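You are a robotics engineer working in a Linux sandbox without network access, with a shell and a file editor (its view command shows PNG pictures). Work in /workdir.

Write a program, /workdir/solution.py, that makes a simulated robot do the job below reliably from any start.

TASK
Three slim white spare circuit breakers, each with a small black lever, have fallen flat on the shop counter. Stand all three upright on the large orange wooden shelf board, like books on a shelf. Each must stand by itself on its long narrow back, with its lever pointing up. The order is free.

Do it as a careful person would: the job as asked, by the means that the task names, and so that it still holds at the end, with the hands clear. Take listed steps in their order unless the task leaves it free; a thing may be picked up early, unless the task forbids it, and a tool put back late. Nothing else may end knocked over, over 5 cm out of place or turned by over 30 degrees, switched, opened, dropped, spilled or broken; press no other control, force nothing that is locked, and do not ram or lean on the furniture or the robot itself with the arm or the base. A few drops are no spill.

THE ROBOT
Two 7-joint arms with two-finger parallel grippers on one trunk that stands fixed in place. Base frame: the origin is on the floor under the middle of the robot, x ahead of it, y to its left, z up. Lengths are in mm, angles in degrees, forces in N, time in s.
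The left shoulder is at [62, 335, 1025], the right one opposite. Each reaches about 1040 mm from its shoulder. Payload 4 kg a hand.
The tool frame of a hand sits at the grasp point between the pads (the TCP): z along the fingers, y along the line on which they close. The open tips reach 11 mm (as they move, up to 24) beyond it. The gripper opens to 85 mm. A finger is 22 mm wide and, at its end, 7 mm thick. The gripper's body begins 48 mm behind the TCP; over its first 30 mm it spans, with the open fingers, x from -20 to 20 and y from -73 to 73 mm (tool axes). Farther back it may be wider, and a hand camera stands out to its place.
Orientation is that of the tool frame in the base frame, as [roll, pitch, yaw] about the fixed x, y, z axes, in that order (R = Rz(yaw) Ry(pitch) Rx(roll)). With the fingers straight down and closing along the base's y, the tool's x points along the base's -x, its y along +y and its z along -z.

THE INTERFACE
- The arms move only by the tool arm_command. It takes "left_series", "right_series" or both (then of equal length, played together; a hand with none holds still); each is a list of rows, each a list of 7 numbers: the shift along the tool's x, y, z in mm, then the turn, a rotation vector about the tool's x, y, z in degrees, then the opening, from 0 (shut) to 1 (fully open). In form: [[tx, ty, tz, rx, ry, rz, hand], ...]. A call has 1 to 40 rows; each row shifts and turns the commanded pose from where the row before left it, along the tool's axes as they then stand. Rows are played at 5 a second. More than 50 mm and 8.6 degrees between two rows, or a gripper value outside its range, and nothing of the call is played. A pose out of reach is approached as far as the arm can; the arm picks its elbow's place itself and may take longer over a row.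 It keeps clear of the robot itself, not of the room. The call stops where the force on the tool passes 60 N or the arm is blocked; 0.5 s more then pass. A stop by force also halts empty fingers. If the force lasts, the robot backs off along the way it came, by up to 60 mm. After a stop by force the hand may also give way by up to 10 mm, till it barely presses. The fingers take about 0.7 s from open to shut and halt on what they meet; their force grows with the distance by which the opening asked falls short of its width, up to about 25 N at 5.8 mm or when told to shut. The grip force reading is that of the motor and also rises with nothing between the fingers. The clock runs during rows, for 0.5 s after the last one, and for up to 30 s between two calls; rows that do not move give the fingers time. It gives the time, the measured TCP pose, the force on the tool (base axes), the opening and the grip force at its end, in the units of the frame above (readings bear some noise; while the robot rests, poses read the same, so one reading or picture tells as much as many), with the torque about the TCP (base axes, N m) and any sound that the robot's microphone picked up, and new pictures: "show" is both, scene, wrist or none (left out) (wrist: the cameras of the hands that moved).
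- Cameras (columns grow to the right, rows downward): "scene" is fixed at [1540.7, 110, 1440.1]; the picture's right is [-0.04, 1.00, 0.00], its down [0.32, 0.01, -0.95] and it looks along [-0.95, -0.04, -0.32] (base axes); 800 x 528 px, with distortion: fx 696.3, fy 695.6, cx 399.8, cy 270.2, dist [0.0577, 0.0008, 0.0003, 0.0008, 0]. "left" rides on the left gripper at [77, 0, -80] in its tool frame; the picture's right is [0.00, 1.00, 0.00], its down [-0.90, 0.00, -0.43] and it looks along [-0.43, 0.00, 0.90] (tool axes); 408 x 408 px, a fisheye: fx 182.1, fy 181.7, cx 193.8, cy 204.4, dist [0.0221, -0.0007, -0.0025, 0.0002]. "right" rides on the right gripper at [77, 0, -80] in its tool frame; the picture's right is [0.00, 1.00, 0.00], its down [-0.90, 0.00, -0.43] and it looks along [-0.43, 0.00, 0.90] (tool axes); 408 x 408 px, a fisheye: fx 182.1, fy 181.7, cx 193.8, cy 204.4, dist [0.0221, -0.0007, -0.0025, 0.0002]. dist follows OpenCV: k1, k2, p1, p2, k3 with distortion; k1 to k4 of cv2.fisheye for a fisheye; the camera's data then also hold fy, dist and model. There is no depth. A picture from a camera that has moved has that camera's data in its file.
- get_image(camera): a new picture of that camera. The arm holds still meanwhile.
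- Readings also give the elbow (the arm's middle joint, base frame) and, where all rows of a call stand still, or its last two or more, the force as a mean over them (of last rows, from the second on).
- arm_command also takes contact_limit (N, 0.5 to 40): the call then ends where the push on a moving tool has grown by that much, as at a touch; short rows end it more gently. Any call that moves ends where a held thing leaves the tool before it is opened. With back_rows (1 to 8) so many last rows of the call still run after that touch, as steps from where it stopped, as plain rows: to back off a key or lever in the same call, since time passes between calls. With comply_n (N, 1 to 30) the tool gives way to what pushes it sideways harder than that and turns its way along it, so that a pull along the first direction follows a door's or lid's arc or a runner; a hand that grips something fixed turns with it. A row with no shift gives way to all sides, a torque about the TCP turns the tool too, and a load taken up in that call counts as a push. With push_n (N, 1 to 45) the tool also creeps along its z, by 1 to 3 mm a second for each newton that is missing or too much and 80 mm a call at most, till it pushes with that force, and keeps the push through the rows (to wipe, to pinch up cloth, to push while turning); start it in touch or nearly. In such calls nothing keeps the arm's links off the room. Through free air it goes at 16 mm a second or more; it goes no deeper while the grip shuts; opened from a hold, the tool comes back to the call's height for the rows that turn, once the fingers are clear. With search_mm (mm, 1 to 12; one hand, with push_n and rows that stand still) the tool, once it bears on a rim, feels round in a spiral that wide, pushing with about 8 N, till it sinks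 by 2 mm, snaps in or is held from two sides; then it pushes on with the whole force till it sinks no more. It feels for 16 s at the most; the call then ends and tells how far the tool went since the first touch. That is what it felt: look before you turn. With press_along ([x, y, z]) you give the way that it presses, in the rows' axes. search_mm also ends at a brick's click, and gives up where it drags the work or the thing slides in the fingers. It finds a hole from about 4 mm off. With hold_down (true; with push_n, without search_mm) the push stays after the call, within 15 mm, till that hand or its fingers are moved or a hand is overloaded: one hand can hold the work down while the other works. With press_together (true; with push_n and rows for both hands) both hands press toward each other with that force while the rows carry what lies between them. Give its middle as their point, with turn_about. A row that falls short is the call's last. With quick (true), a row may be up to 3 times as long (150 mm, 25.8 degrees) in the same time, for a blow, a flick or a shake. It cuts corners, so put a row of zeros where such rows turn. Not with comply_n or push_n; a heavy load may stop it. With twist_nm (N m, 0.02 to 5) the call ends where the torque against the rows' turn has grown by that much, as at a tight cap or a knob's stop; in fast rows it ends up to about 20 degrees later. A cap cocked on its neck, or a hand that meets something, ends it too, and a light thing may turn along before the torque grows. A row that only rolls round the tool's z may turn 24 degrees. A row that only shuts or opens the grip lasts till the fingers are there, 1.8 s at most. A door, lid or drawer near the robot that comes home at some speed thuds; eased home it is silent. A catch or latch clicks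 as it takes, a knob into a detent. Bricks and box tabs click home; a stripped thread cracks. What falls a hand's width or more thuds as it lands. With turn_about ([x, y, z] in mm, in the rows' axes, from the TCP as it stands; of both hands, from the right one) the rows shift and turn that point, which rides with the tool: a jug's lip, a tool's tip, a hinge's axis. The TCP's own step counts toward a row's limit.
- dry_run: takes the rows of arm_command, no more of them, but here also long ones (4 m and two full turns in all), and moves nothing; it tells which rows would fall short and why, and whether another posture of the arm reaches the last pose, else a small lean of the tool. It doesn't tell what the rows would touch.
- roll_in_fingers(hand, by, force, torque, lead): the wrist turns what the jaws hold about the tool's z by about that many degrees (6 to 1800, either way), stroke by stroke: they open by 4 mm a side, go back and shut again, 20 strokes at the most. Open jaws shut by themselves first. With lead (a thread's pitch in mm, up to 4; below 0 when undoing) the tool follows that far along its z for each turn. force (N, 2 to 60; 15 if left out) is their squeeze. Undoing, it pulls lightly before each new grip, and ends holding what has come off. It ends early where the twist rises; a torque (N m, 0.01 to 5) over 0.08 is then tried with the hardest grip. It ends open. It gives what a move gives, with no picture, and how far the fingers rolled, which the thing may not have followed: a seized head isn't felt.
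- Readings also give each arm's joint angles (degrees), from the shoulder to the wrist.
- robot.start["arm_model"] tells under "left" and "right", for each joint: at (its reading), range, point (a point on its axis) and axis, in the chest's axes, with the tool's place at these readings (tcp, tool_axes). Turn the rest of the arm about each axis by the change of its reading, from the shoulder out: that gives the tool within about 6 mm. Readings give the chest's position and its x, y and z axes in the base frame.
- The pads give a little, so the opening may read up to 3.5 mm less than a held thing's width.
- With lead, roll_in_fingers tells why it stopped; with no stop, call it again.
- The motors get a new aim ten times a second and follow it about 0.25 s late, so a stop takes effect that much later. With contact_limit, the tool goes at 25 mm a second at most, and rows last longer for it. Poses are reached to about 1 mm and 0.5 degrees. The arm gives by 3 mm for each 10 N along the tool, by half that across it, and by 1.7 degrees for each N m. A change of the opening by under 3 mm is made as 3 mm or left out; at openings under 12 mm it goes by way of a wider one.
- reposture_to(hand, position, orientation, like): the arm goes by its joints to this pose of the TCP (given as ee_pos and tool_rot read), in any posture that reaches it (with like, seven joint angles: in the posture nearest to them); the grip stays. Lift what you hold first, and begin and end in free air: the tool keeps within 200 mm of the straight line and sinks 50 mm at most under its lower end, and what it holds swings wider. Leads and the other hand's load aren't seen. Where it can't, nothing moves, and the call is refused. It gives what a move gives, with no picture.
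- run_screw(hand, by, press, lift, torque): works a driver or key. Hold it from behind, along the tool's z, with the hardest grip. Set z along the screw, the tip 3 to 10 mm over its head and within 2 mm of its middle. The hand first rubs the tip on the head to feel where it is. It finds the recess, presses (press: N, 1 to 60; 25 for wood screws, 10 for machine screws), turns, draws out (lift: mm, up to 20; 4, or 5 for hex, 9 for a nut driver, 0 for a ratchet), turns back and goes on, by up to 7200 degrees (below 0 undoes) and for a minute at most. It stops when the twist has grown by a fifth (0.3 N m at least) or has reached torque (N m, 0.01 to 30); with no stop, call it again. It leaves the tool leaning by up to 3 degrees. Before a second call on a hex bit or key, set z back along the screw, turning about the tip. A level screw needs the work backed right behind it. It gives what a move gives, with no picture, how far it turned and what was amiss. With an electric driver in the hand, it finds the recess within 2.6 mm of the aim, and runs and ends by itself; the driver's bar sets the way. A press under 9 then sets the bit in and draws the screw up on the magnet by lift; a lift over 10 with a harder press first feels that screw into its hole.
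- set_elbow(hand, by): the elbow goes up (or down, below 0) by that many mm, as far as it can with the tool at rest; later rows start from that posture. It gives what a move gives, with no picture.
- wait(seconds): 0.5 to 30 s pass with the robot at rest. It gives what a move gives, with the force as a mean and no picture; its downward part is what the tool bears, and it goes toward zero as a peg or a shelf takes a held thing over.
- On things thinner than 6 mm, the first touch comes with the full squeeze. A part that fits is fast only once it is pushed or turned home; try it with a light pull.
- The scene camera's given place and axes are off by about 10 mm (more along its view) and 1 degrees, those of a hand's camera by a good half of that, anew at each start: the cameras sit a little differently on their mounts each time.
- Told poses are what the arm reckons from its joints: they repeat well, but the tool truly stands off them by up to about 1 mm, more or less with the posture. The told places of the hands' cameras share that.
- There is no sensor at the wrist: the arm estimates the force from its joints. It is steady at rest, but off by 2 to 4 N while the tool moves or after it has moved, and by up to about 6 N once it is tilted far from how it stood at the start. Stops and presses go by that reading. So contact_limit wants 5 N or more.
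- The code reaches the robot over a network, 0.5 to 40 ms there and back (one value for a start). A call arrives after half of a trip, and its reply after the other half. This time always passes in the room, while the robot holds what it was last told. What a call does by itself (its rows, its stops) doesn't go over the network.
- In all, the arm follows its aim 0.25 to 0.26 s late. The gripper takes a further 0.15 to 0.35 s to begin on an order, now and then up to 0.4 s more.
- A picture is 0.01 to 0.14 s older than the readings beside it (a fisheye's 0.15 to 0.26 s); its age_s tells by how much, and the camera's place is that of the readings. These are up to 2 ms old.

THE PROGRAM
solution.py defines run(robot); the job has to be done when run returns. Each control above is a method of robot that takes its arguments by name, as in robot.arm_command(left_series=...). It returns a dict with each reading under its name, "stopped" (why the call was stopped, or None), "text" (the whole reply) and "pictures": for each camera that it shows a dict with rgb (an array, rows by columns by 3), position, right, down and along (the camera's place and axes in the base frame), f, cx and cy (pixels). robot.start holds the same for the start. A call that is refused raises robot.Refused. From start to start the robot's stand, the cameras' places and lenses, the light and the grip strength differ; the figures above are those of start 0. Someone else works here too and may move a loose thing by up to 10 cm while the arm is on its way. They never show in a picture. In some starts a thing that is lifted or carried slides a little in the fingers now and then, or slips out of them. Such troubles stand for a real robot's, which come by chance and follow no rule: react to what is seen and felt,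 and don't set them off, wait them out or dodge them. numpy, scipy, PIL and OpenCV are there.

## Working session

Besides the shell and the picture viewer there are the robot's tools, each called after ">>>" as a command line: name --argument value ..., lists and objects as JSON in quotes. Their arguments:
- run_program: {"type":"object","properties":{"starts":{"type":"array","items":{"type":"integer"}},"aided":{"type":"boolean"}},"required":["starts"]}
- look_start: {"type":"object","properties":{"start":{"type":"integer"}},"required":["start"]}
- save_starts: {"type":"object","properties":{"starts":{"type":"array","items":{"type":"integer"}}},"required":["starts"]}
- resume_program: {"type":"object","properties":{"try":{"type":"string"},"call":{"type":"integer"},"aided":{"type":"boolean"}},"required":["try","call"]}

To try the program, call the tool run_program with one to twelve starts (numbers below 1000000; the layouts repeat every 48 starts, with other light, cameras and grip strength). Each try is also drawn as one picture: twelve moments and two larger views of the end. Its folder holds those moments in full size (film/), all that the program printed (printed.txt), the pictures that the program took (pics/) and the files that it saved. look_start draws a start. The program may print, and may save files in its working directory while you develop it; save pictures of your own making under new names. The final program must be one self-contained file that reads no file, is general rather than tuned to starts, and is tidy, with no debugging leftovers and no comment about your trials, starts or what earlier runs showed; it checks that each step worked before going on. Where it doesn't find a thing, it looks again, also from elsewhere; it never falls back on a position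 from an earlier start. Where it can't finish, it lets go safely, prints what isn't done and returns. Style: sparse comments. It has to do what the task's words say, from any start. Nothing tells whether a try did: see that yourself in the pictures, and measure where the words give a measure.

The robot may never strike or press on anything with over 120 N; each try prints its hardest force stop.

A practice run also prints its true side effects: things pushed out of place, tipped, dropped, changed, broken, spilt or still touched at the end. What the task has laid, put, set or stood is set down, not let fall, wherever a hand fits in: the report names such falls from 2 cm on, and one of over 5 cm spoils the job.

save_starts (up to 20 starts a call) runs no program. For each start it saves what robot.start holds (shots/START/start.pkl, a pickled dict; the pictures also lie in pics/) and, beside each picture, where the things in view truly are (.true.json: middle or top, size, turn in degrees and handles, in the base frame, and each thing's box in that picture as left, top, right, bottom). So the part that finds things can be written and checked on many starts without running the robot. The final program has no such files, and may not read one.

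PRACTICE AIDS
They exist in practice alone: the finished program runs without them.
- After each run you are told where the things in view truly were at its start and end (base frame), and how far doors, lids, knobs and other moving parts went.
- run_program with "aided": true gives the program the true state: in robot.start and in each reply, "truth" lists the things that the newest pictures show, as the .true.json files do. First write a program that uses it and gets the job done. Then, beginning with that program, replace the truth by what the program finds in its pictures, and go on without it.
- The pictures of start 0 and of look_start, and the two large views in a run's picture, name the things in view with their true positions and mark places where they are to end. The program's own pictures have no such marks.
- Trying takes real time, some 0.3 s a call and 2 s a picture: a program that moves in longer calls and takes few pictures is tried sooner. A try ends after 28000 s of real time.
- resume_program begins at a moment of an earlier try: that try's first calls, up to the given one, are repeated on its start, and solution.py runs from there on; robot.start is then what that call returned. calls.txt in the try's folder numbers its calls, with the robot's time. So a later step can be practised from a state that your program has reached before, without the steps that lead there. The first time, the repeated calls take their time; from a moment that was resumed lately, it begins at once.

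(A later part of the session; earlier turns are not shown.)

>>> run_program --starts '[200,201,202,203,204,205,206,207,208,209,210,211]' --aided false

```text
start 200: the program ran to its end; ended at 263 s after 120 calls; force stops 0; side effects: none; picture: runs/022_start200/film.png
truly, at the start (base frame, mm): spare breaker middle [850.0, -106.0, 1069.0], turned -90.0 degrees; veneered shelf board middle [798.0, 305.0, 1084.0], turned -130.0 degrees; spare breaker middle [800.0, -246.0, 1069.0], turned -90.0 degrees; spare breaker middle [650.0, -286.0, 1069.0], turned -90.0 degrees; drill bit middle [598.0, 123.0, 1063.0], turned -160.0 degrees; screw case middle [564.0, -47.0, 1074.0], turned -130.0 degrees; drill bit middle [661.0, 75.0, 1063.0], turned -130.0 degrees; bit pack middle [693.0, -56.0, 1065.0], turned -125.0 degrees
truly, at the end (base frame, mm): spare breaker middle [714.0, 206.0, 1128.0], turned 50.0 degrees; veneered shelf board middle [798.0, 305.0, 1084.0], turned -130.0 degrees; spare breaker middle [734.0, 231.0, 1128.0], turned 50.0 degrees; spare breaker middle [754.0, 256.0, 1128.0], turned 50.0 degrees; screw bag middle [589.0, 532.0, 1080.0], turned -125.0 degrees; wall plug bag middle [733.0, 535.0, 1107.0], turned -130.0 degrees; screw case middle [564.0, -47.0, 1074.0], turned -130.0 degrees; bit pack middle [693.0, -56.0, 1065.0], turned -125.0 degrees; first bar clamp release middle [676.0, 652.0, 1072.0], slid to -0.0 (shut 0.0, open 5.0); plywood offcut middle [796.0, 317.0, 1068.0], turned -132.0 degrees; first bar clamp jaw middle [663.0, 691.0, 1072.0], slid to 0.0 (shut -44.0, open 130.0); wire coil middle [595.0, -525.0, 1085.0], turned -70.0 degrees; carpenter pencil middle [550.0, 735.0, 1063.0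], turned -102.0 degrees; drill bit middle [598.0, 123.0, 1063.0], turned -160.0 degrees; bar clamp middle [664.0, 651.0, 1072.0], turned -152.0 degrees; drill bit middle [661.0, 75.0, 1063.0], turned -130.0 degrees
truly, parts that move: first bar clamp release slides from 0 (shut) to 5 (open) mm: -0 at the start, -0 to -0 on the way, -0 at the end; first bar clamp jaw slides from -44 (shut) to 130 (open) mm: 0 at the start, 0 to 0 on the way, 0 at the end; first bar clamp trigger turns from 0 (shut) to 20 (open) degrees: -0 at the start, -0 to -0 on the way, -0 at the end
All three breakers stand on the board.

start 201: the program ran to its end; ended at 260 s after 120 calls; force stops 0; side effects: none; picture: runs/022_start201/film.png
truly, at the start (base frame, mm): spare breaker middle [800.0, -56.0, 1069.0], turned -90.0 degrees; veneered shelf board middle [748.0, 355.0, 1084.0], turned -130.0 degrees; spare breaker middle [750.0, -196.0, 1069.0], turned -90.0 degrees; spare breaker middle [600.0, -236.0, 1069.0], turned -90.0 degrees; drill bit middle [548.0, 173.0, 1063.0], turned -160.0 degrees; screw case middle [514.0, 3.0, 1074.0], turned -130.0 degrees; drill bit middle [611.0, 125.0, 1063.0], turned -130.0 degrees; bit pack middle [643.0, -6.0, 1065.0], turned -125.0 degrees; wire coil middle [545.0, -475.0, 1085.0], turned -70.0 degrees
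truly, at the end (base frame, mm): spare breaker middle [666.0, 258.0, 1128.0], turned 50.0 degrees; veneered shelf board middle [748.0, 355.0, 1084.0], turned -130.0 degrees; spare breaker middle [686.0, 282.0, 1128.0], turned 51.0 degrees; spare breaker middle [707.0, 306.0, 1128.0], turned 50.0 degrees; screw bag middle [539.0, 582.0, 1080.0], turned -125.0 degrees; wall plug bag middle [683.0, 585.0, 1107.0], turned -130.0 degrees; bit pack middle [643.0, -6.0, 1065.0], turned -125.0 degrees; wire coil middle [545.0, -475.0, 1085.0], turned -70.0 degrees; screw case middle [514.0, 3.0, 1074.0], turned -130.0 degrees; drill bit middle [548.0, 173.0, 1063.0], turned -160.0 degrees; first bar clamp release middle [626.0, 702.0, 1072.0], slid to -0.0 (shut 0.0, open 5.0); drill bit middle [611.0, 125.0, 1063.0], turned -130.0 degrees; first bar clamp jaw middle [613.0, 741.0, 1072.0], slid to 0.0 (shut -44.0, open 130.0); knotted carrier bag middle [720.0, -540.0, 1122.0], turned -110.0 degrees; bar clamp middle [614.0, 701.0, 1072.0], turned -152.0 degrees; carpenter pencil middle [500.0, 785.0, 1063.0], turned -102.0 degrees
truly, parts that move: first bar clamp release slides from 0 (shut) to 5 (open) mm: -0 at the start, -0 to -0 on the way, -0 at the end; first bar clamp jaw slides from -44 (shut) to 130 (open) mm: 0 at the start, 0 to 0 on the way, 0 at the end; first bar clamp trigger turns from 0 (shut) to 20 (open) degrees: -0 at the start, -0 to -0 on the way, -0 at the end
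All three breakers stand on the board.

start 202: the program ran to its end; ended at 256 s after 112 calls; force stops 0; side effects: none; picture: runs/022_start202/film.png
truly, at the start (base frame, mm): spare breaker middle [800.0, -156.0, 1069.0], turned -90.0 degrees; veneered shelf board middle [748.0, 255.0, 1084.0], turned -130.0 degrees; spare breaker middle [750.0, -296.0, 1069.0], turned -90.0 degrees; spare breaker middle [600.0, -336.0, 1069.0], turned -90.0 degrees; drill bit middle [548.0, 73.0, 1063.0], turned -160.0 degrees; screw case middle [514.0, -97.0, 1074.0], turned -130.0 degrees; drill bit middle [611.0, 25.0, 1063.0], turned -130.0 degrees; bit pack middle [642.0, -106.0, 1065.0], turned -125.0 degrees
truly, at the end (base frame, mm): spare breaker middle [667.0, 159.0, 1128.0], turned 50.0 degrees; veneered shelf board middle [748.0, 255.0, 1084.0], turned -130.0 degrees; spare breaker middle [686.0, 182.0, 1128.0], turned 51.0 degrees; spare breaker middle [705.0, 206.0, 1128.0], turned 50.0 degrees; screw bag middle [539.0, 482.0, 1080.0], turned -125.0 degrees; wall plug bag middle [683.0, 485.0, 1107.0], turned -130.0 degrees; screw case middle [514.0, -97.0, 1074.0], turned -130.0 degrees; bit pack middle [642.0, -106.0, 1065.0], turned -125.0 degrees; first bar clamp release middle [626.0, 602.0, 1072.0], slid to -0.0 (shut 0.0, open 5.0); first bar clamp jaw middle [613.0, 641.0, 1072.0], slid to 0.0 (shut -44.0, open 130.0); plywood offcut middle [746.0, 267.0, 1068.0], turned -132.0 degrees; bar clamp middle [614.0, 601.0, 1072.0], turned -152.0 degrees; first bar clamp trigger middle [610.0, 695.0, 1072.0], turned to -0.0 degrees (shut 0.0, open 20.0); drill bit middle [611.0, 25.0, 1063.0], turned -130.0 degrees; drill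 bit middle [548.0, 73.0, 1063.0], turned -160.0 degrees; carpenter pencil middle [518.0, 738.0, 1063.0], turned -138.0 degrees
truly, parts that move: first bar clamp release slides from 0 (shut) to 5 (open) mm: -0 at the start, -0 to -0 on the way, -0 at the end; first bar clamp jaw slides from -44 (shut) to 130 (open) mm: 0 at the start, 0 to 0 on the way, 0 at the end; first bar clamp trigger turns from 0 (shut) to 20 (open) degrees: -0 at the start, -0 to -0 on the way, -0 at the end
All three breakers stand on the board.

start 203: the program ran to its end; ended at 287 s after 129 calls; force stops 0; side effects: none; picture: runs/022_start203/film.png
truly, at the start (base frame, mm): spare breaker middle [800.0, -106.0, 1069.0], turned -90.0 degrees; veneered shelf board middle [748.0, 305.0, 1084.0], turned -130.0 degrees; spare breaker middle [750.0, -246.0, 1069.0], turned -90.0 degrees; spare breaker middle [600.0, -286.0, 1069.0], turned -90.0 degrees; drill bit middle [548.0, 123.0, 1063.0], turned -160.0 degrees; screw case middle [514.0, -47.0, 1074.0], turned -130.0 degrees; drill bit middle [611.0, 75.0, 1063.0], turned -130.0 degrees; bit pack middle [643.0, -56.0, 1065.0], turned -125.0 degrees
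truly, at the end (base frame, mm): spare breaker middle [665.0, 207.0, 1128.0], turned 50.0 degrees; veneered shelf board middle [748.0, 305.0, 1084.0], turned -130.0 degrees; spare breaker middle [684.0, 230.0, 1128.0], turned 51.0 degrees; spare breaker middle [705.0, 255.0, 1128.0], turned 50.0 degrees; screw bag middle [539.0, 532.0, 1080.0], turned -125.0 degrees; wall plug bag middle [683.0, 535.0, 1107.0], turned -130.0 degrees; screw case middle [514.0, -47.0, 1074.0], turned -130.0 degrees; bit pack middle [643.0, -56.0, 1065.0], turned -125.0 degrees; plywood offcut middle [746.0, 317.0, 1068.0], turned -132.0 degrees; first bar clamp release middle [626.0, 652.0, 1072.0], slid to -0.0 (shut 0.0, open 5.0); first bar clamp jaw middle [613.0, 691.0, 1072.0], slid to 0.0 (shut -44.0, open 130.0); wire coil middle [545.0, -525.0, 1085.0], turned -70.0 degrees; bar clamp middle [614.0, 651.0, 1072.0], turned -152.0 degrees; drill bit middle [548.0, 123.0, 1063.0], turned -160.0 degrees; drill bit middle [611.0, 75.0, 1063.0], turned -130.0 degrees; tool belt middle [864.0, 604.0, 1122.0], turned -132.0 degrees
truly, parts that move: first bar clamp release slides from 0 (shut) to 5 (open) mm: -0 at the start, -0 to -0 on the way, -0 at the end; first bar clamp jaw slides from -44 (shut) to 130 (open) mm: 0 at the start, 0 to 0 on the way, 0 at the end; first bar clamp trigger turns from 0 (shut) to 20 (open) degrees: -0 at the start, -0 to -0 on the way, -0 at the end
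All three breakers stand on the board.

start 204: the program ran to its end; ended at 412 s after 188 calls; force stops 0; side effects: none; picture: runs/022_start204/film.png
truly, at the start (base frame, mm): spare breaker middle [850.0, -106.0, 1069.0], turned -90.0 degrees; veneered shelf board middle [798.0, 305.0, 1084.0], turned -130.0 degrees; spare breaker middle [800.0, -246.0, 1069.0], turned -90.0 degrees; spare breaker middle [650.0, -286.0, 1069.0], turned -90.0 degrees; drill bit middle [598.0, 123.0, 1063.0], turned -160.0 degrees; screw case middle [564.0, -47.0, 1074.0], turned -130.0 degrees; drill bit middle [661.0, 75.0, 1063.0], turned -130.0 degrees; bit pack middle [693.0, -56.0, 1065.0], turned -125.0 degrees
truly, at the end (base frame, mm): spare breaker middle [716.0, 209.0, 1128.0], turned 50.0 degrees; veneered shelf board middle [798.0, 305.0, 1084.0], turned -130.0 degrees; spare breaker middle [735.0, 233.0, 1128.0], turned 50.0 degrees; spare breaker middle [756.0, 257.0, 1128.0], turned 50.0 degrees; screw bag middle [589.0, 532.0, 1080.0], turned -125.0 degrees; wall plug bag middle [733.0, 535.0, 1107.0], turned -130.0 degrees; screw case middle [564.0, -47.0, 1074.0], turned -130.0 degrees; bit pack middle [693.0, -56.0, 1065.0], turned -125.0 degrees; first bar clamp release middle [676.0, 652.0, 1072.0], slid to -0.0 (shut 0.0, open 5.0); first bar clamp jaw middle [663.0, 691.0, 1072.0], slid to 0.0 (shut -44.0, open 130.0); wire coil middle [595.0, -525.0, 1085.0], turned -70.0 degrees; carpenter pencil middle [550.0, 735.0, 1063.0], turned -102.0 degrees; drill bit middle [598.0, 123.0, 1063.0], turned -160.0 degrees; bar clamp middle [664.0, 651.0, 1072.0], turned -152.0 degrees; drill bit middle [661.0, 75.0, 1063.0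], turned -130.0 degrees; first bar clamp trigger middle [661.0, 745.0, 1072.0], turned to -0.0 degrees (shut 0.0, open 20.0)
truly, parts that move: first bar clamp release slides from 0 (shut) to 5 (open) mm: -0 at the start, -0 to -0 on the way, -0 at the end; first bar clamp jaw slides from -44 (shut) to 130 (open) mm: 0 at the start, 0 to 0 on the way, 0 at the end; first bar clamp trigger turns from 0 (shut) to 20 (open) degrees: -0 at the start, -0 to -0 on the way, -0 at the end
All three breakers stand on the board.

start 205: the program ran to its end; ended at 291 s after 129 calls; force stops 0; side effects: none; picture: runs/022_start205/film.png
truly, at the start (base frame, mm): spare breaker middle [800.0, -56.0, 1069.0], turned -90.0 degrees; veneered shelf board middle [748.0, 355.0, 1084.0], turned -130.0 degrees; spare breaker middle [750.0, -196.0, 1069.0], turned -90.0 degrees; spare breaker middle [600.0, -236.0, 1069.0], turned -90.0 degrees; drill bit middle [548.0, 173.0, 1063.0], turned -160.0 degrees; screw case middle [514.0, 3.0, 1074.0], turned -130.0 degrees; drill bit middle [611.0, 125.0, 1063.0], turned -130.0 degrees; bit pack middle [643.0, -6.0, 1065.0], turned -125.0 degrees; wire coil middle [545.0, -475.0, 1085.0], turned -70.0 degrees
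truly, at the end (base frame, mm): spare breaker middle [665.0, 259.0, 1128.0], turned 51.0 degrees; veneered shelf board middle [748.0, 355.0, 1084.0], turned -130.0 degrees; spare breaker middle [706.0, 306.0, 1128.0], turned 50.0 degrees; spare breaker middle [686.0, 283.0, 1128.0], turned 50.0 degrees; screw bag middle [539.0, 582.0, 1080.0], turned -125.0 degrees; wall plug bag middle [683.0, 585.0, 1107.0], turned -130.0 degrees; bit pack middle [643.0, -6.0, 1065.0], turned -125.0 degrees; wire coil middle [545.0, -475.0, 1085.0], turned -70.0 degrees; screw case middle [514.0, 3.0, 1074.0], turned -130.0 degrees; drill bit middle [548.0, 173.0, 1063.0], turned -160.0 degrees; first bar clamp release middle [626.0, 702.0, 1072.0], slid to -0.0 (shut 0.0, open 5.0); drill bit middle [611.0, 125.0, 1063.0], turned -130.0 degrees; first bar clamp jaw middle [613.0, 741.0, 1072.0], slid to 0.0 (shut -44.0, open 130.0); knotted carrier bag middle [720.0, -540.0, 1122.0], turned -110.0 degrees; bar clamp middle [614.0, 701.0, 1072.0], turned -152.0 degrees; carpenter pencil middle [500.0, 785.0, 1063.0], turned -102.0 degrees
truly, parts that move: first bar clamp release slides from 0 (shut) to 5 (open) mm: -0 at the start, -0 to -0 on the way, -0 at the end; first bar clamp jaw slides from -44 (shut) to 130 (open) mm: 0 at the start, 0 to 0 on the way, 0 at the end; first bar clamp trigger turns from 0 (shut) to 20 (open) degrees: -0 at the start, -0 to -0 on the way, -0 at the end
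All three breakers stand on the board.

start 206: the program ran to its end; ended at 326 s after 152 calls; force stops 0; side effects: none; picture: runs/022_start206/film.png
truly, at the start (base frame, mm): spare breaker middle [800.0, -156.0, 1069.0], turned -90.0 degrees; veneered shelf board middle [748.0, 255.0, 1084.0], turned -130.0 degrees; spare breaker middle [750.0, -296.0, 1069.0], turned -90.0 degrees; spare breaker middle [600.0, -336.0, 1069.0], turned -90.0 degrees; drill bit middle [548.0, 73.0, 1063.0], turned -160.0 degrees; screw case middle [514.0, -97.0, 1074.0], turned -130.0 degrees; drill bit middle [611.0, 25.0, 1063.0], turned -130.0 degrees; bit pack middle [642.0, -106.0, 1065.0], turned -125.0 degrees
truly, at the end (base frame, mm): spare breaker middle [668.0, 158.0, 1128.0], turned 50.0 degrees; veneered shelf board middle [748.0, 255.0, 1084.0], turned -130.0 degrees; spare breaker middle [687.0, 181.0, 1128.0], turned 50.0 degrees; spare breaker middle [705.0, 204.0, 1128.0], turned 50.0 degrees; screw bag middle [539.0, 482.0, 1080.0], turned -125.0 degrees; wall plug bag middle [683.0, 485.0, 1107.0], turned -130.0 degrees; screw case middle [514.0, -97.0, 1074.0], turned -130.0 degrees; bit pack middle [642.0, -106.0, 1065.0], turned -125.0 degrees; first bar clamp jaw middle [613.0, 641.0, 1072.0], slid to 0.0 (shut -44.0, open 130.0); bar clamp middle [614.0, 601.0, 1072.0], turned -152.0 degrees; drill bit middle [611.0, 25.0, 1063.0], turned -130.0 degrees; carpenter pencil middle [500.0, 685.0, 1063.0], turned -102.0 degrees; first bar clamp trigger middle [610.0, 695.0, 1072.0], turned to -0.0 degrees (shut 0.0, open 20.0); drill bit middle [548.0, 73.0, 1063.0], turned -160.0 degrees; tool belt middle [864.0, 554.0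, 1122.0], turned -132.0 degrees; wire coil middle [545.0, -575.0, 1085.0], turned -70.0 degrees
truly, parts that move: first bar clamp release slides from 0 (shut) to 5 (open) mm: -0 at the start, -0 to -0 on the way, -0 at the end; first bar clamp jaw slides from -44 (shut) to 130 (open) mm: 0 at the start, 0 to 0 on the way, 0 at the end; first bar clamp trigger turns from 0 (shut) to 20 (open) degrees: -0 at the start, -0 to -0 on the way, -0 at the end
All three breakers stand on the board.

start 207: the program ran to its end; ended at 665 s after 318 calls; force stops 0; side effects: none; picture: runs/022_start207/film.png
truly, at the start (base frame, mm): spare breaker middle [800.0, -106.0, 1069.0], turned -90.0 degrees; veneered shelf board middle [748.0, 305.0, 1084.0], turned -130.0 degrees; spare breaker middle [750.0, -246.0, 1069.0], turned -90.0 degrees; spare breaker middle [600.0, -286.0, 1069.0], turned -90.0 degrees; drill bit middle [548.0, 123.0, 1063.0], turned -160.0 degrees; screw case middle [514.0, -47.0, 1074.0], turned -130.0 degrees; drill bit middle [611.0, 75.0, 1063.0], turned -130.0 degrees; bit pack middle [643.0, -56.0, 1065.0], turned -125.0 degrees; wire coil middle [545.0, -525.0, 1085.0], turned -70.0 degrees
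truly, at the end (base frame, mm): spare breaker middle [664.0, 205.0, 1128.0], turned 50.0 degrees; veneered shelf board middle [748.0, 305.0, 1084.0], turned -130.0 degrees; spare breaker middle [684.0, 227.0, 1128.0], turned 50.0 degrees; spare breaker middle [704.0, 253.0, 1128.0], turned 50.0 degrees; screw bag middle [539.0, 532.0, 1080.0], turned -125.0 degrees; wall plug bag middle [683.0, 535.0, 1107.0], turned -130.0 degrees; screw case middle [514.0, -47.0, 1074.0], turned -130.0 degrees; bit pack middle [643.0, -56.0, 1065.0], turned -125.0 degrees; plywood offcut middle [746.0, 317.0, 1068.0], turned -132.0 degrees; first bar clamp release middle [626.0, 652.0, 1072.0], slid to -0.0 (shut 0.0, open 5.0); first bar clamp jaw middle [613.0, 691.0, 1072.0], slid to 0.0 (shut -44.0, open 130.0); wire coil middle [545.0, -525.0, 1085.0], turned -70.0 degrees; bar clamp middle [614.0, 651.0, 1072.0], turned -152.0 degrees; drill bit middle [548.0, 123.0, 1063.0], turned -160.0 degrees; carpenter pencil middle [500.0, 735.0, 1063.0], turned -102.0 degrees; drill bit middle [611.0, 75.0, 1063.0], turned -130.0 degrees
truly, parts that move: first bar clamp release slides from 0 (shut) to 5 (open) mm: -0 at the start, -0 to -0 on the way, -0 at the end; first bar clamp jaw slides from -44 (shut) to 130 (open) mm: 0 at the start, 0 to 0 on the way, 0 at the end; first bar clamp trigger turns from 0 (shut) to 20 (open) degrees: -0 at the start, -0 to -0 on the way, -0 at the end
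All three breakers stand on the board.

start 208: the program ran to its end; ended at 346 s after 162 calls; force stops 0; side effects: none; picture: runs/022_start208/film.png
truly, at the start (base frame, mm): spare breaker middle [850.0, -106.0, 1069.0], turned -90.0 degrees; veneered shelf board middle [798.0, 305.0, 1084.0], turned -130.0 degrees; spare breaker middle [800.0, -246.0, 1069.0], turned -90.0 degrees; spare breaker middle [650.0, -286.0, 1069.0], turned -90.0 degrees; screw case middle [564.0, -47.0, 1074.0], turned -130.0 degrees; drill bit middle [598.0, 123.0, 1063.0], turned -160.0 degrees; drill bit middle [661.0, 75.0, 1063.0], turned -130.0 degrees; bit pack middle [693.0, -56.0, 1065.0], turned -125.0 degrees
truly, at the end (base frame, mm): spare breaker middle [717.0, 215.0, 1128.0], turned 50.0 degrees; veneered shelf board middle [798.0, 305.0, 1084.0], turned -130.0 degrees; spare breaker middle [737.0, 238.0, 1128.0], turned 51.0 degrees; spare breaker middle [756.0, 259.0, 1128.0], turned 50.0 degrees; screw bag middle [589.0, 532.0, 1080.0], turned -125.0 degrees; wall plug bag middle [733.0, 535.0, 1107.0], turned -130.0 degrees; screw case middle [564.0, -47.0, 1074.0], turned -130.0 degrees; bit pack middle [693.0, -56.0, 1065.0], turned -125.0 degrees; first bar clamp release middle [676.0, 652.0, 1072.0], slid to -0.0 (shut 0.0, open 5.0); first bar clamp jaw middle [663.0, 691.0, 1072.0], slid to 0.0 (shut -44.0, open 130.0); wire coil middle [595.0, -525.0, 1085.0], turned -70.0 degrees; drill bit middle [598.0, 123.0, 1063.0], turned -160.0 degrees; bar clamp middle [664.0, 651.0, 1072.0], turned -152.0 degrees; drill bit middle [661.0, 75.0, 1063.0], turned -130.0 degrees; first bar clamp trigger middle [661.0, 745.0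, 1072.0], turned to -0.0 degrees (shut 0.0, open 20.0)
truly, parts that move: first bar clamp release slides from 0 (shut) to 5 (open) mm: -0 at the start, -0 to -0 on the way, -0 at the end; first bar clamp jaw slides from -44 (shut) to 130 (open) mm: 0 at the start, 0 to 0 on the way, 0 at the end; first bar clamp trigger turns from 0 (shut) to 20 (open) degrees: -0 at the start, -0 to -0 on the way, -0 at the end
All three breakers stand on the board.

start 209: the program ran to its end; ended at 261 s after 120 calls; force stops 0; side effects: none; picture: runs/022_start209/film.png
truly, at the start (base frame, mm): spare breaker middle [800.0, -56.0, 1069.0], turned -90.0 degrees; veneered shelf board middle [748.0, 355.0, 1084.0], turned -130.0 degrees; spare breaker middle [750.0, -196.0, 1069.0], turned -90.0 degrees; spare breaker middle [600.0, -236.0, 1069.0], turned -90.0 degrees; screw case middle [514.0, 3.0, 1074.0], turned -130.0 degrees; drill bit middle [548.0, 173.0, 1063.0], turned -160.0 degrees; drill bit middle [611.0, 125.0, 1063.0], turned -130.0 degrees; bit pack middle [643.0, -6.0, 1065.0], turned -125.0 degrees; wire coil middle [545.0, -475.0, 1085.0], turned -70.0 degrees
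truly, at the end (base frame, mm): spare breaker middle [664.0, 252.0, 1128.0], turned 50.0 degrees; veneered shelf board middle [748.0, 355.0, 1084.0], turned -130.0 degrees; spare breaker middle [685.0, 278.0, 1128.0], turned 49.0 degrees; spare breaker middle [706.0, 304.0, 1128.0], turned 50.0 degrees; screw bag middle [539.0, 582.0, 1080.0], turned -125.0 degrees; wall plug bag middle [683.0, 585.0, 1107.0], turned -130.0 degrees; plywood offcut middle [746.0, 367.0, 1068.0], turned -132.0 degrees; bit pack middle [643.0, -6.0, 1065.0], turned -125.0 degrees; wire coil middle [545.0, -475.0, 1085.0], turned -70.0 degrees; screw case middle [514.0, 3.0, 1074.0], turned -130.0 degrees; drill bit middle [548.0, 173.0, 1063.0], turned -160.0 degrees; first bar clamp release middle [626.0, 702.0, 1072.0], slid to -0.0 (shut 0.0, open 5.0); first bar clamp jaw middle [613.0, 741.0, 1072.0], slid to 0.0 (shut -44.0, open 130.0); drill bit middle [611.0, 125.0, 1063.0], turned -130.0 degrees; knotted carrier bag middle [720.0, -540.0, 1122.0], turned -110.0 degrees; bar clamp middle [614.0, 701.0, 1072.0], turned -152.0 degrees
truly, parts that move: first bar clamp release slides from 0 (shut) to 5 (open) mm: -0 at the start, -0 to -0 on the way, -0 at the end; first bar clamp jaw slides from -44 (shut) to 130 (open) mm: 0 at the start, 0 to 0 on the way, 0 at the end; first bar clamp trigger turns from 0 (shut) to 20 (open) degrees: -0 at the start, -0 to -0 on the way, -0 at the end
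All three breakers stand on the board.

start 210: the program ran to its end; ended at 384 s after 159 calls; force stops 0; side effects: none; picture: runs/022_start210/film.png
truly, at the start (base frame, mm): spare breaker middle [800.0, -156.0, 1069.0], turned -90.0 degrees; veneered shelf board middle [748.0, 255.0, 1084.0], turned -130.0 degrees; spare breaker middle [750.0, -296.0, 1069.0], turned -90.0 degrees; spare breaker middle [600.0, -336.0, 1069.0], turned -90.0 degrees; drill bit middle [548.0, 73.0, 1063.0], turned -160.0 degrees; screw case middle [514.0, -97.0, 1074.0], turned -130.0 degrees; drill bit middle [611.0, 25.0, 1063.0], turned -130.0 degrees; bit pack middle [642.0, -106.0, 1065.0], turned -125.0 degrees; screw bag middle [539.0, 482.0, 1080.0], turned -125.0 degrees
truly, at the end (base frame, mm): spare breaker middle [652.0, 150.0, 1128.0], turned 50.0 degrees; veneered shelf board middle [748.0, 255.0, 1084.0], turned -130.0 degrees; spare breaker middle [670.0, 172.0, 1128.0], turned 50.0 degrees; spare breaker middle [690.0, 196.0, 1128.0], turned 47.0 degrees; screw bag middle [539.0, 482.0, 1080.0], turned -125.0 degrees; wall plug bag middle [683.0, 485.0, 1107.0], turned -130.0 degrees; screw case middle [514.0, -97.0, 1074.0], turned -130.0 degrees; bit pack middle [642.0, -106.0, 1065.0], turned -125.0 degrees; first bar clamp release middle [626.0, 602.0, 1072.0], slid to -0.0 (shut 0.0, open 5.0); first bar clamp jaw middle [613.0, 641.0, 1072.0], slid to 0.0 (shut -44.0, open 130.0); plywood offcut middle [746.0, 267.0, 1068.0], turned -132.0 degrees; bar clamp middle [614.0, 601.0, 1072.0], turned -152.0 degrees; carpenter pencil middle [500.0, 685.0, 1063.0], turned -102.0 degrees; first bar clamp trigger middle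 [610.0, 695.0, 1072.0], turned to -0.0 degrees (shut 0.0, open 20.0); drill bit middle [611.0, 25.0, 1063.0], turned -130.0 degrees; drill bit middle [548.0, 73.0, 1063.0], turned -160.0 degrees
truly, parts that move: first bar clamp release slides from 0 (shut) to 5 (open) mm: -0 at the start, -0 to -0 on the way, -0 at the end; first bar clamp jaw slides from -44 (shut) to 130 (open) mm: 0 at the start, 0 to 0 on the way, 0 at the end; first bar clamp trigger turns from 0 (shut) to 20 (open) degrees: -0 at the start, -0 to -0 on the way, -0 at the end
All three breakers stand on the board.

start 211: the program ran to its end; ended at 389 s after 165 calls; force stops 0; side effects: none; picture: runs/022_start211/film.png
truly, at the start (base frame, mm): spare breaker middle [800.0, -106.0, 1069.0], turned -90.0 degrees; veneered shelf board middle [748.0, 305.0, 1084.0], turned -130.0 degrees; spare breaker middle [750.0, -246.0, 1069.0], turned -90.0 degrees; spare breaker middle [600.0, -286.0, 1069.0], turned -90.0 degrees; drill bit middle [548.0, 123.0, 1063.0], turned -160.0 degrees; screw case middle [514.0, -47.0, 1074.0], turned -130.0 degrees; drill bit middle [611.0, 75.0, 1063.0], turned -130.0 degrees; bit pack middle [643.0, -56.0, 1065.0], turned -125.0 degrees; wire coil middle [545.0, -525.0, 1085.0], turned -70.0 degrees
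truly, at the end (base frame, mm): spare breaker middle [688.0, 231.0, 1128.0], turned 50.0 degrees; veneered shelf board middle [748.0, 305.0, 1084.0], turned -130.0 degrees; spare breaker middle [667.0, 205.0, 1128.0], turned 50.0 degrees; spare breaker middle [707.0, 255.0, 1128.0], turned 50.0 degrees; screw bag middle [539.0, 532.0, 1080.0], turned -125.0 degrees; wall plug bag middle [683.0, 535.0, 1107.0], turned -130.0 degrees; screw case middle [514.0, -47.0, 1074.0], turned -130.0 degrees; bit pack middle [643.0, -56.0, 1065.0], turned -125.0 degrees; plywood offcut middle [746.0, 317.0, 1068.0], turned -132.0 degrees; first bar clamp release middle [626.0, 652.0, 1072.0], slid to -0.0 (shut 0.0, open 5.0); first bar clamp jaw middle [613.0, 691.0, 1072.0], slid to 0.0 (shut -44.0, open 130.0); wire coil middle [545.0, -525.0, 1085.0], turned -70.0 degrees; bar clamp middle [614.0, 651.0, 1072.0], turned -152.0 degrees; drill bit middle [548.0, 123.0, 1063.0], turned -160.0 degrees; drill bit middle [611.0, 75.0, 1063.0], turned -130.0 degrees; carpenter pencil middle [500.0, 735.0, 1063.0], turned -102.0 degrees
truly, parts that move: first bar clamp release slides from 0 (shut) to 5 (open) mm: -0 at the start, -0 to -0 on the way, -0 at the end; first bar clamp jaw slides from -44 (shut) to 130 (open) mm: 0 at the start, 0 to 0 on the way, 0 at the end; first bar clamp trigger turns from 0 (shut) to 20 (open) degrees: -0 at the start, -0 to -0 on the way, -0 at the end
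All three breakers stand on the board.
```

```bash
cd /workdir && ls runs/022_start207 && head -c 2500 runs/022_start207/calls.txt && echo && for s in 200 201 202 203 204 205 206 207 208 209 210 211; do echo "== $s: $(cat runs/022_start$s/printed.txt | tr '\n' '|' | cut -c1-300)"; done
```

```text
calls.txt
film
film.png
pics
printed.txt
solution.py
1 5.3 s arm_command
2 5.3 s get_image
3 10.8 s arm_command
4 10.8 s get_image
5 13.3 s arm_command
6 13.3 s get_image
7 34.4 s dry_run
8 37.5 s arm_command
9 37.5 s get_image
10 39.2 s arm_command
11 39.2 s get_image
12 43.1 s arm_command
13 43.1 s get_image
14 46.1 s arm_command
15 46.1 s get_image
16 56.0 s set_elbow
17 61.0 s dry_run
18 64.1 s arm_command
19 64.1 s get_image
20 65.4 s arm_command
21 68.2 s arm_command
22 70.0 s arm_command
23 71.5 s arm_command
24 74.1 s arm_command
25 75.2 s arm_command
26 77.2 s arm_command
27 79.1 s arm_command
28 79.1 s get_image
29 82.5 s arm_command
30 82.5 s get_image
31 85.6 s arm_command
32 85.6 s get_image
33 94.8 s set_elbow
34 95.4 s dry_run
35 99.9 s arm_command
36 99.9 s get_image
37 101.2 s arm_command
38 104.1 s arm_command
39 106.3 s arm_command
40 107.7 s arm_command
41 108.8 s arm_command
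42 110.7 s arm_command
43 112.6 s arm_command
44 112.6 s get_image
45 118.1 s arm_command
46 118.1 s get_image
47 121.2 s arm_command
48 121.2 s get_image
49 123.3 s set_elbow
50 123.8 s dry_run
51 128.5 s arm_command
52 128.6 s get_image
53 129.8 s arm_command
54 132.7 s arm_command
55 134.4 s arm_command
56 136.1 s arm_command
57 144.6 s arm_command
58 147.6 s arm_command
59 147.6 s get_image
60 150.3 s arm_command
61 153.0 s arm_command
62 153.0 s get_image
63 155.5 s arm_command
64 157.4 s arm_command
65 157.4 s get_image
66 162.2 s arm_command
67 162.2 s get_image
68 165.2 s arm_command
69 165.2 s get_image
70 168.3 s set_elbow
71 171.1 s dry_run
72 174.6 s arm_command
73 174.6 s get_image
74 175.8 s arm_command
75 178.7 s arm_command
76 180.9 s arm_command
77 182.5 s arm_command
78 184.8 s arm_command
79 185.3 s arm_command
80 187.5 s arm_command
81 189.4 s arm_command
82 189.4 s get_image
83 192.8 s arm_command
84 192.8 s get_image
85 195.9 s arm_command
86 195.9 s get_image
87 205.3 s set_elbow
88 208.1 s dry_run
89 211.4 s arm_command
90 211.4 s get_image
91 212.7 s arm_command
92 215.5 s arm_command
93 217.6 s arm_command
94 219.1 s arm_command
95 221.4 s arm_command
96 223.6 s arm_command
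97 225.0 s arm_command
98 226.5 s arm_command
99 228.4 s arm_command
100 228.4 s get_image
101 231.9 s arm_command
102 231.9 s get_image
103 234.9 s arm_command
104 234.9 s get_image
105 237.3 s set_elbow
106 237.6 s dry_run
107 242.9 s arm_command
108 242.9 s get_image
109 244.2 s arm_command
110 247.1 s arm_command
111 249.3 s arm_command
112 250.9 s arm_command
113 259.4 s arm_command
114 262.7 s arm_command
115 262.7 
== 200: All three breakers stand on the board.|
== 201: All three breakers stand on the board.|
== 202: All three breakers stand on the board.|
== 203: All three breakers stand on the board.|
== 204: All three breakers stand on the board.|
== 205: All three breakers stand on the board.|
== 206: All three breakers stand on the board.|
== 207: All three breakers stand on the board.|
== 208: All three breakers stand on the board.|
== 209: All three breakers stand on the board.|
== 210: All three breakers stand on the board.|
== 211: All three breakers stand on the board.|
```

View /workdir/runs/022_start207/film.png

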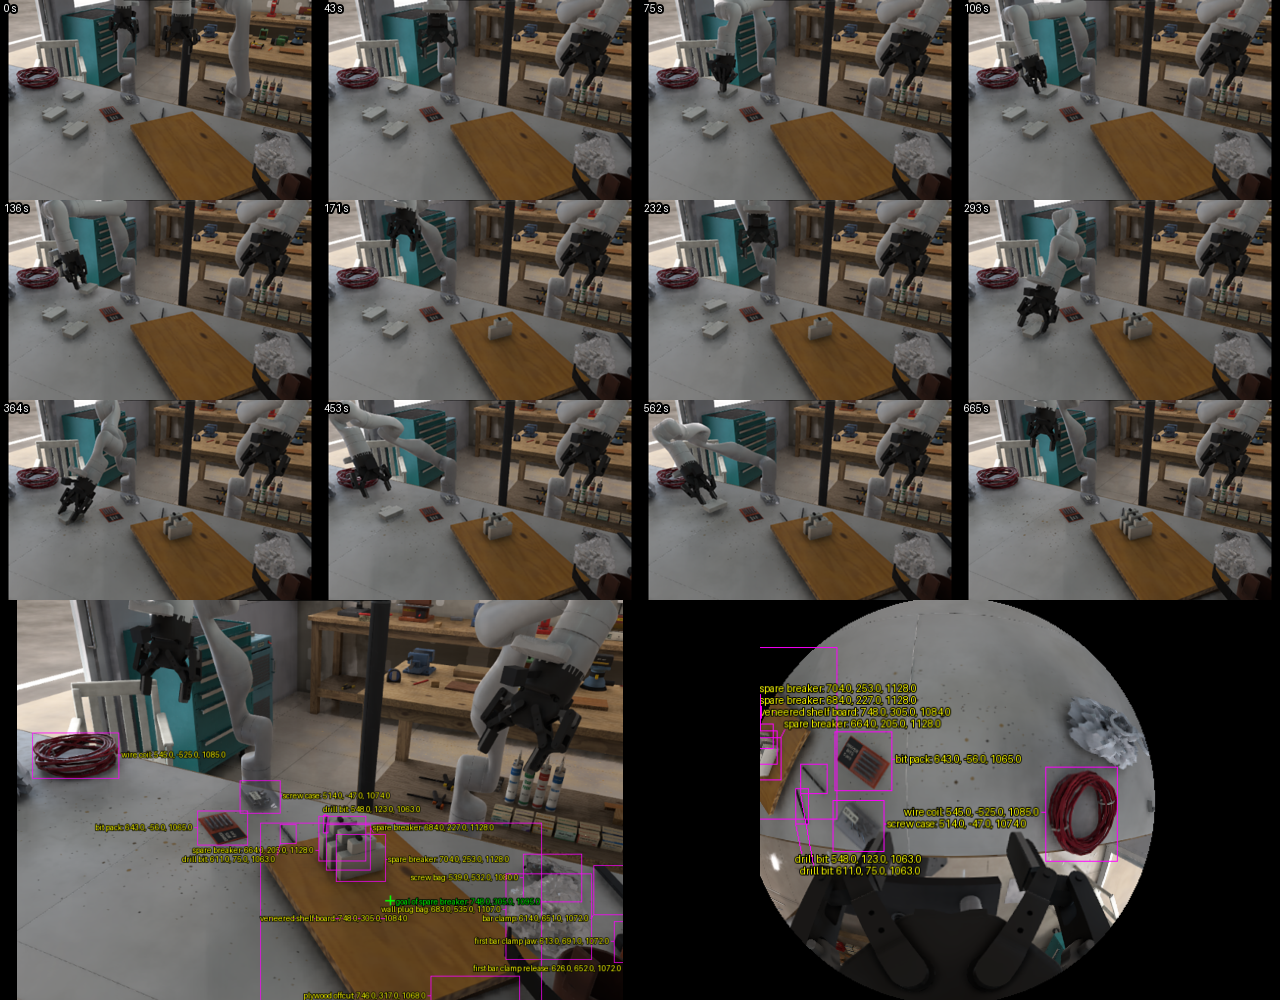

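View /workdir/runs/022_start202/film.png

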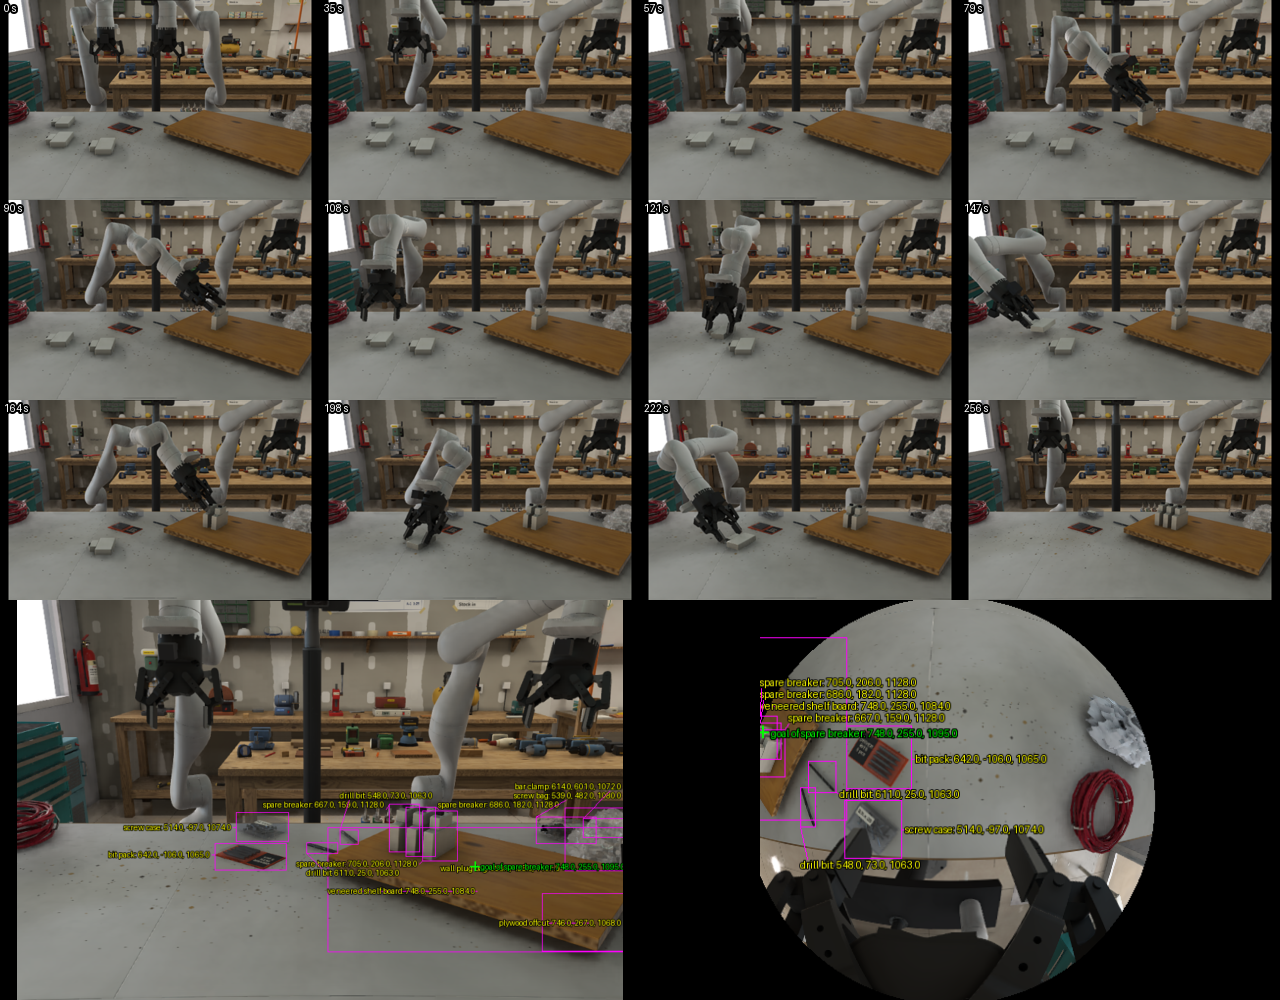

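```bash
cd /workdir && cat dev/p6_job.py && ls runs/022_start207/film runs/022_start207/pics | head -40
```

```text
# Where the hands look from: side, x, y, heading and tilt.
LOOKOUTS = [("left", 560, 430, -35, 30), ("right", 580, -50, 30, 28), ("right", 560, -230, 0, 18)]
MORE_LOOKOUTS = [("left", 560, 200, -20, 25), ("left", 470, 400, 0, 12), ("right", 680, -150, 15, 45),
                 ("right", 560, -400, -15, 25)]
LOOKOUT_HEIGHT = 220
MOST_MOVES = 45


class Mishap(Exception):
    """A step didn't go as planned."""


class Transfer:
    """One arm taking one breaker to its goal."""

    # Whether the grip is to blame, should the breaker still be at the same spot afterwards.
    to_blame = False

    def __init__(self, move, ground):
        self.arm, self.grip, self.goal, self.planner = move.arm, move.grip, move.goal, move.planner
        self.ground = ground

    def breaker(self):
        return self.arm.pose @ np.linalg.inv(self.grip.tool)

    def check_hold(self):
        if abs(self.arm.width - self.grip.width) > 4:
            raise Mishap("the fingers don't hold the breaker as they should")

    def go(self, goals, **pace):
        stopped = self.arm.move(goals, **pace)
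        if stopped:
            raise Mishap(stopped)
        self.check_hold()

    def take(self, pose):
        arm, pick = self.arm, pose @ self.grip.tool
        arm.opening = opening_for(self.grip.width)
        arm.move(backed(pick, STANDOFF - 5))
        arm.move(pick, mm=6, contact_limit=10)
        if not arm.is_at(pick):
            raise Mishap("the hand didn't reach the breaker")
        arm.set_fingers(0)
        self.check_hold()

    def carry(self):
        for _ in range(2):
            path = self.planner.carry(self.arm, self.grip, self.arm.pose, self.goal)
            self.go(path[0], mm=8)
            self.go(path, mm=20, degrees=5)
            if self.arm.is_at(path[-1], mm=12):
                return
        raise Mishap("the arm falls short of the goal")

    def check_seat(self):
        held = find_in_hand(self.arm.look(), np.linalg.inv(self.grip.tool))
        if held is not None:
            self.grip = self.grip._replace(tool=np.linalg.inv(held))

    def touch_down(self):
        """Lowers the hand until what it holds bears on something; a stop in mid-air is tried again."""
        arm = self.arm
        for _ in range(4):
            before, pose = arm.pose[2, 3], self.breaker()
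            gap = max(bottom(pose) - self.ground.level(middle(pose)), 0)
            stopped = arm.move(shifted(arm.pose, -UP * (gap + 14)), mm=2, contact_limit=6)
            lowered = before - arm.pose[2, 3]
            if arm.width < 4 or lowered < 2 or (stopped and lowered > gap - 6):
                return

    def stand(self):
        """Stands the breaker at the goal, allowing for any shift between the fingers."""
        self.check_seat()
        for _ in range(3):
            above = shifted(self.goal @ self.grip.tool, 10 * UP)
            if not np.isfinite(self.arm.strain(above)) or above[2, 2] > -0.1:
                raise Mishap("the breaker has turned too far between the fingers")
            rise = above[2, 3] - self.arm.pose[2, 3]
            self.go([shifted(self.arm.pose, UP * max(rise, 0)), shifted(above, UP * max(-rise, 0)), above],
                    mm=8, degrees=3)
            self.touch_down()
            self.check_hold()
            self.check_seat()
            if self.breaker()[2, 2] > np.cos(np.radians(5)):
                return

    def deliver(self):
        self.carry()
        if self.goal[2, 2] > 0.9:
            self.stand()
        else:
            self.touch_down()

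    def let_go(self):
        self.arm.set_fingers(opening_for(self.grip.width))
        self.arm.move(backed(self.arm.pose), mm=12)

    def perform(self, pose):
        """Returns where the breaker is thought to be afterwards, or None if it couldn't be gripped."""
        try:
            self.take(pose)
        except Mishap:
            self.let_go()
            return None
        try:
            self.deliver()
        except Mishap:
            self.arm.set_fingers(0)
            if self.arm.width > 4:
                self.to_blame = True
                self.touch_down()
        left_at = self.breaker()
        self.let_go()
        return left_at


class Slide(Transfer):
    """One arm drawing one breaker along under its finger tips."""

    to_blame = True

    def perform(self, pose):
        arm, press = self.arm, pose @ self.grip.tool
        arm.opening = opening_for(0)
        arm.move(shifted(press, 14 * UP), mm=8)
        arm.move(shifted(press, -8 * UP), mm=2, contact_limit=5)
        way = (middle(self.goal) - middle(pose)) * [1, 1, 0]
        arm.move(shifted(arm.pose, way), mm=6, push_n=6, press_along=(-UP @ press[:3, :3]).tolist())
        left_at = self.breaker()
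        arm.move([shifted(arm.pose, 15 * UP), shifted(backed(arm.pose, 30), 15 * UP)], mm=8)
        return left_at


class Job:
    def __init__(self, robot):
        self.robot = robot
        self.arms = {side: Arm(robot, side) for side in ("right", "left")}
        self.start_height = min(arm.pose[2, 3] for arm in self.arms.values())
        self.ground, self.breakers = None, []
        self.failures, self.dead_ends = [], []

    def travel(self, arm, goal):
        arm.opening = OPEN
        for _ in range(2):
            if not arm.is_at(goal):
                arm.move(free_route(arm, self.ground.relief(self.breakers), goal) if self.ground else goal)
        return arm.is_at(goal)

    def look_round(self, thorough):
        height = self.ground.counter + LOOKOUT_HEIGHT if self.ground else self.start_height + 35
        looks = []
        for side, x, y, heading, tilt in MORE_LOOKOUTS * thorough + LOOKOUTS:
            arm = self.arms[side]
            self.travel(arm, frame(pointing(heading, tilt), [x, y, height]))
            looks.append((arm, arm.look()))
        return looks

    def get_bearings(self):
        """Calibrates the cameras and finds the counter, the board and the breakers."""
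        for thorough in (False, True):
            looks = self.look_round(thorough)
            for side, arm in self.arms.items():
                pictures = [view.picture for owner, view in looks if owner is arm]
                arm.mount = calibrate(pictures + [self.robot.start["pictures"][side]], arm.mount)
            views = [View(view.picture, view.tool, arm.mount, OPEN) for arm, view in looks]
            counter = counter_level(views, self.start_height)
            board = find_board(views, board_level(views, counter), self.arms["right"].shoulder)
            if board is None:
                continue
            self.ground = Ground(counter, beyond_edge(views, counter), *board)
            self.breakers, clear = find_breakers(views, self.ground, [])
            lying = [bottom(pose) for pose in self.breakers if self.ground.inset(middle(pose)) < 0]
            self.ground.counter = np.median(lying) if lying else counter
            self.ground.update(views, self.breakers)
            if clear:
                return

    def survey(self):
        ground = self.ground
        for thorough in (False, True):
            views = [view for _, view in self.look_round(thorough)]
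            board = find_board(views, ground.board[2, 3], self.arms["right"].shoulder)
            if board and np.abs(board[1] - ground.half).max() < 8:
                ground.board = board[0]
            found, clear = find_breakers(views, ground, self.breakers)
            if clear:
                break
        self.breakers = found
        ground.update(views, found)

    def standing(self):
        return [pose for pose in self.breakers if stands_on_board(self.ground, pose)]

    def settled(self, pose):
        """The pose moved onto the level that it evidently rests on."""
        gap = bottom(pose) - self.ground.level(middle(pose))
        return shifted(pose, -UP * gap) if gap < 6 else pose

    def feasible(self, move):
        arm, pick = move.arm, move.pose @ move.grip.tool
        way_on = move.planner.carry(arm, move.grip, pick, move.goal) if move.grip.width else []
        way_there = arm.between(arm.pose, backed(pick), 80, 20)
        return arm.can_follow([*way_there, pick, *way_on[::3], move.goal @ move.grip.tool])

    def choose(self, done):
        """The next move: straight to the row if a grip allows it, else to a spot from where one does."""
        planners = [Planner(self.ground, list(self.arms.values()), self.settled(pose), without(self.breakers, pose),
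                            done, self.failures, self.dead_ends) for pose in without(self.breakers, *done)]
        moves = []
        for direct in (True, False):
            for planner in planners:
                urgency = 4 * (self.ground.inset(middle(planner.pose)) > -30)
                moves += [move._replace(cost=move.cost + 4 - urgency) for move in planner.moves(direct)]
            moves.sort(key=lambda move: move.cost)
            for move in moves[:25]:
                if direct and move.cost > 9:
                    break
                if self.feasible(move):
                    return move
        return None

    def aim(self, move, others):
        """Hovers before the breaker and looks at it closely; None if it isn't as the move expects."""
        if not self.travel(move.arm, backed(move.pose @ move.grip.tool)):
            return None
        view, tilt = move.arm.look(), 4 * (lean(move.pose) > 1)
        pose = fit_breaker([view], move.pose, [8, 8, 5, tilt, tilt, 6], others, spans=(7, 5, 3, 2, 1.5))
        if agreement([view], pose, others) < 0.4 or turn_between(pose, move.pose) > 12:
            return None
        return right_way_round([view], pose, doubt=0.7)

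    def perform(self, move):
        others = [pose for pose in self.breakers if not overlap(pose, move.pose)]
        pose = self.aim(move, others)
        if pose is not None and turn_between(pose, move.pose) > 90:
            self.breakers = others + [pose]
            return
        action = (Transfer if move.grip.width else Slide)(move, self.ground)
        left_at = None if pose is None else action.perform(pose)
        if left_at is None or action.to_blame:
            self.failures.append(move)
        elif not stands_on_board(self.ground, move.goal):
            self.dead_ends.append(move.pose)
        if left_at is not None:
            at = middle(left_at)
            self.breakers = others + [resting(plumbed(left_at)[:3, :3], at, self.ground.level(at))]
        self.survey()
        self.failures = [failed for failed in self.failures if any(overlap(failed.pose, at) for at in self.breakers)]
        move.arm.raise_elbow()

    def work(self):
        """First aims at a neat row; failing that, any breaker that stands on the board is left there."""
        self.get_bearings()
        neat = True
        for count in range(MOST_MOVES if self.ground else 0):
            done = row_of(self.ground, self.breakers) if neat else self.standing()
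            if len(done) == COUNT:
                return
            move = self.choose(done)
            if move:
                self.perform(move)
            elif neat:
                self.survey()
            else:
                return
            neat = neat and move is not None and count < MOST_MOVES // 2


def run(robot):
    job = Job(robot)
    job.work()
    if job.ground is None:
        print("Not done: the shelf board wasn't found, so no breaker was moved.")
    elif len(job.standing()) < COUNT:
        print(f"Not done: only {len(job.standing())} of {COUNT} breakers stand on the board"
              f" ({len(job.breakers)} are in sight).")
    else:
        print("All three breakers stand on the board.")
runs/022_start207/film:
00_0s.png
01_43s.png
02_75s.png
03_106s.png
04_136s.png
05_171s.png
06_232s.png
07_293s.png
08_364s.png
09_453s.png
10_562s.png
11_665s.png

runs/022_start207/pics:
000_left.json
000_left.png
000_right.json
000_right.png
000_scene.json
000_scene.png
003_left.json
003_left.png
006_right.json
006_right.png
008_right.json
008_right.png
012_right.json
012_right.png
014_left.json
014_left.png
017_right.json
017_right.png
019_right.json
019_right.png
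025_right.json
025_right.png
036_left.json
036_left.png
039_right.json
```

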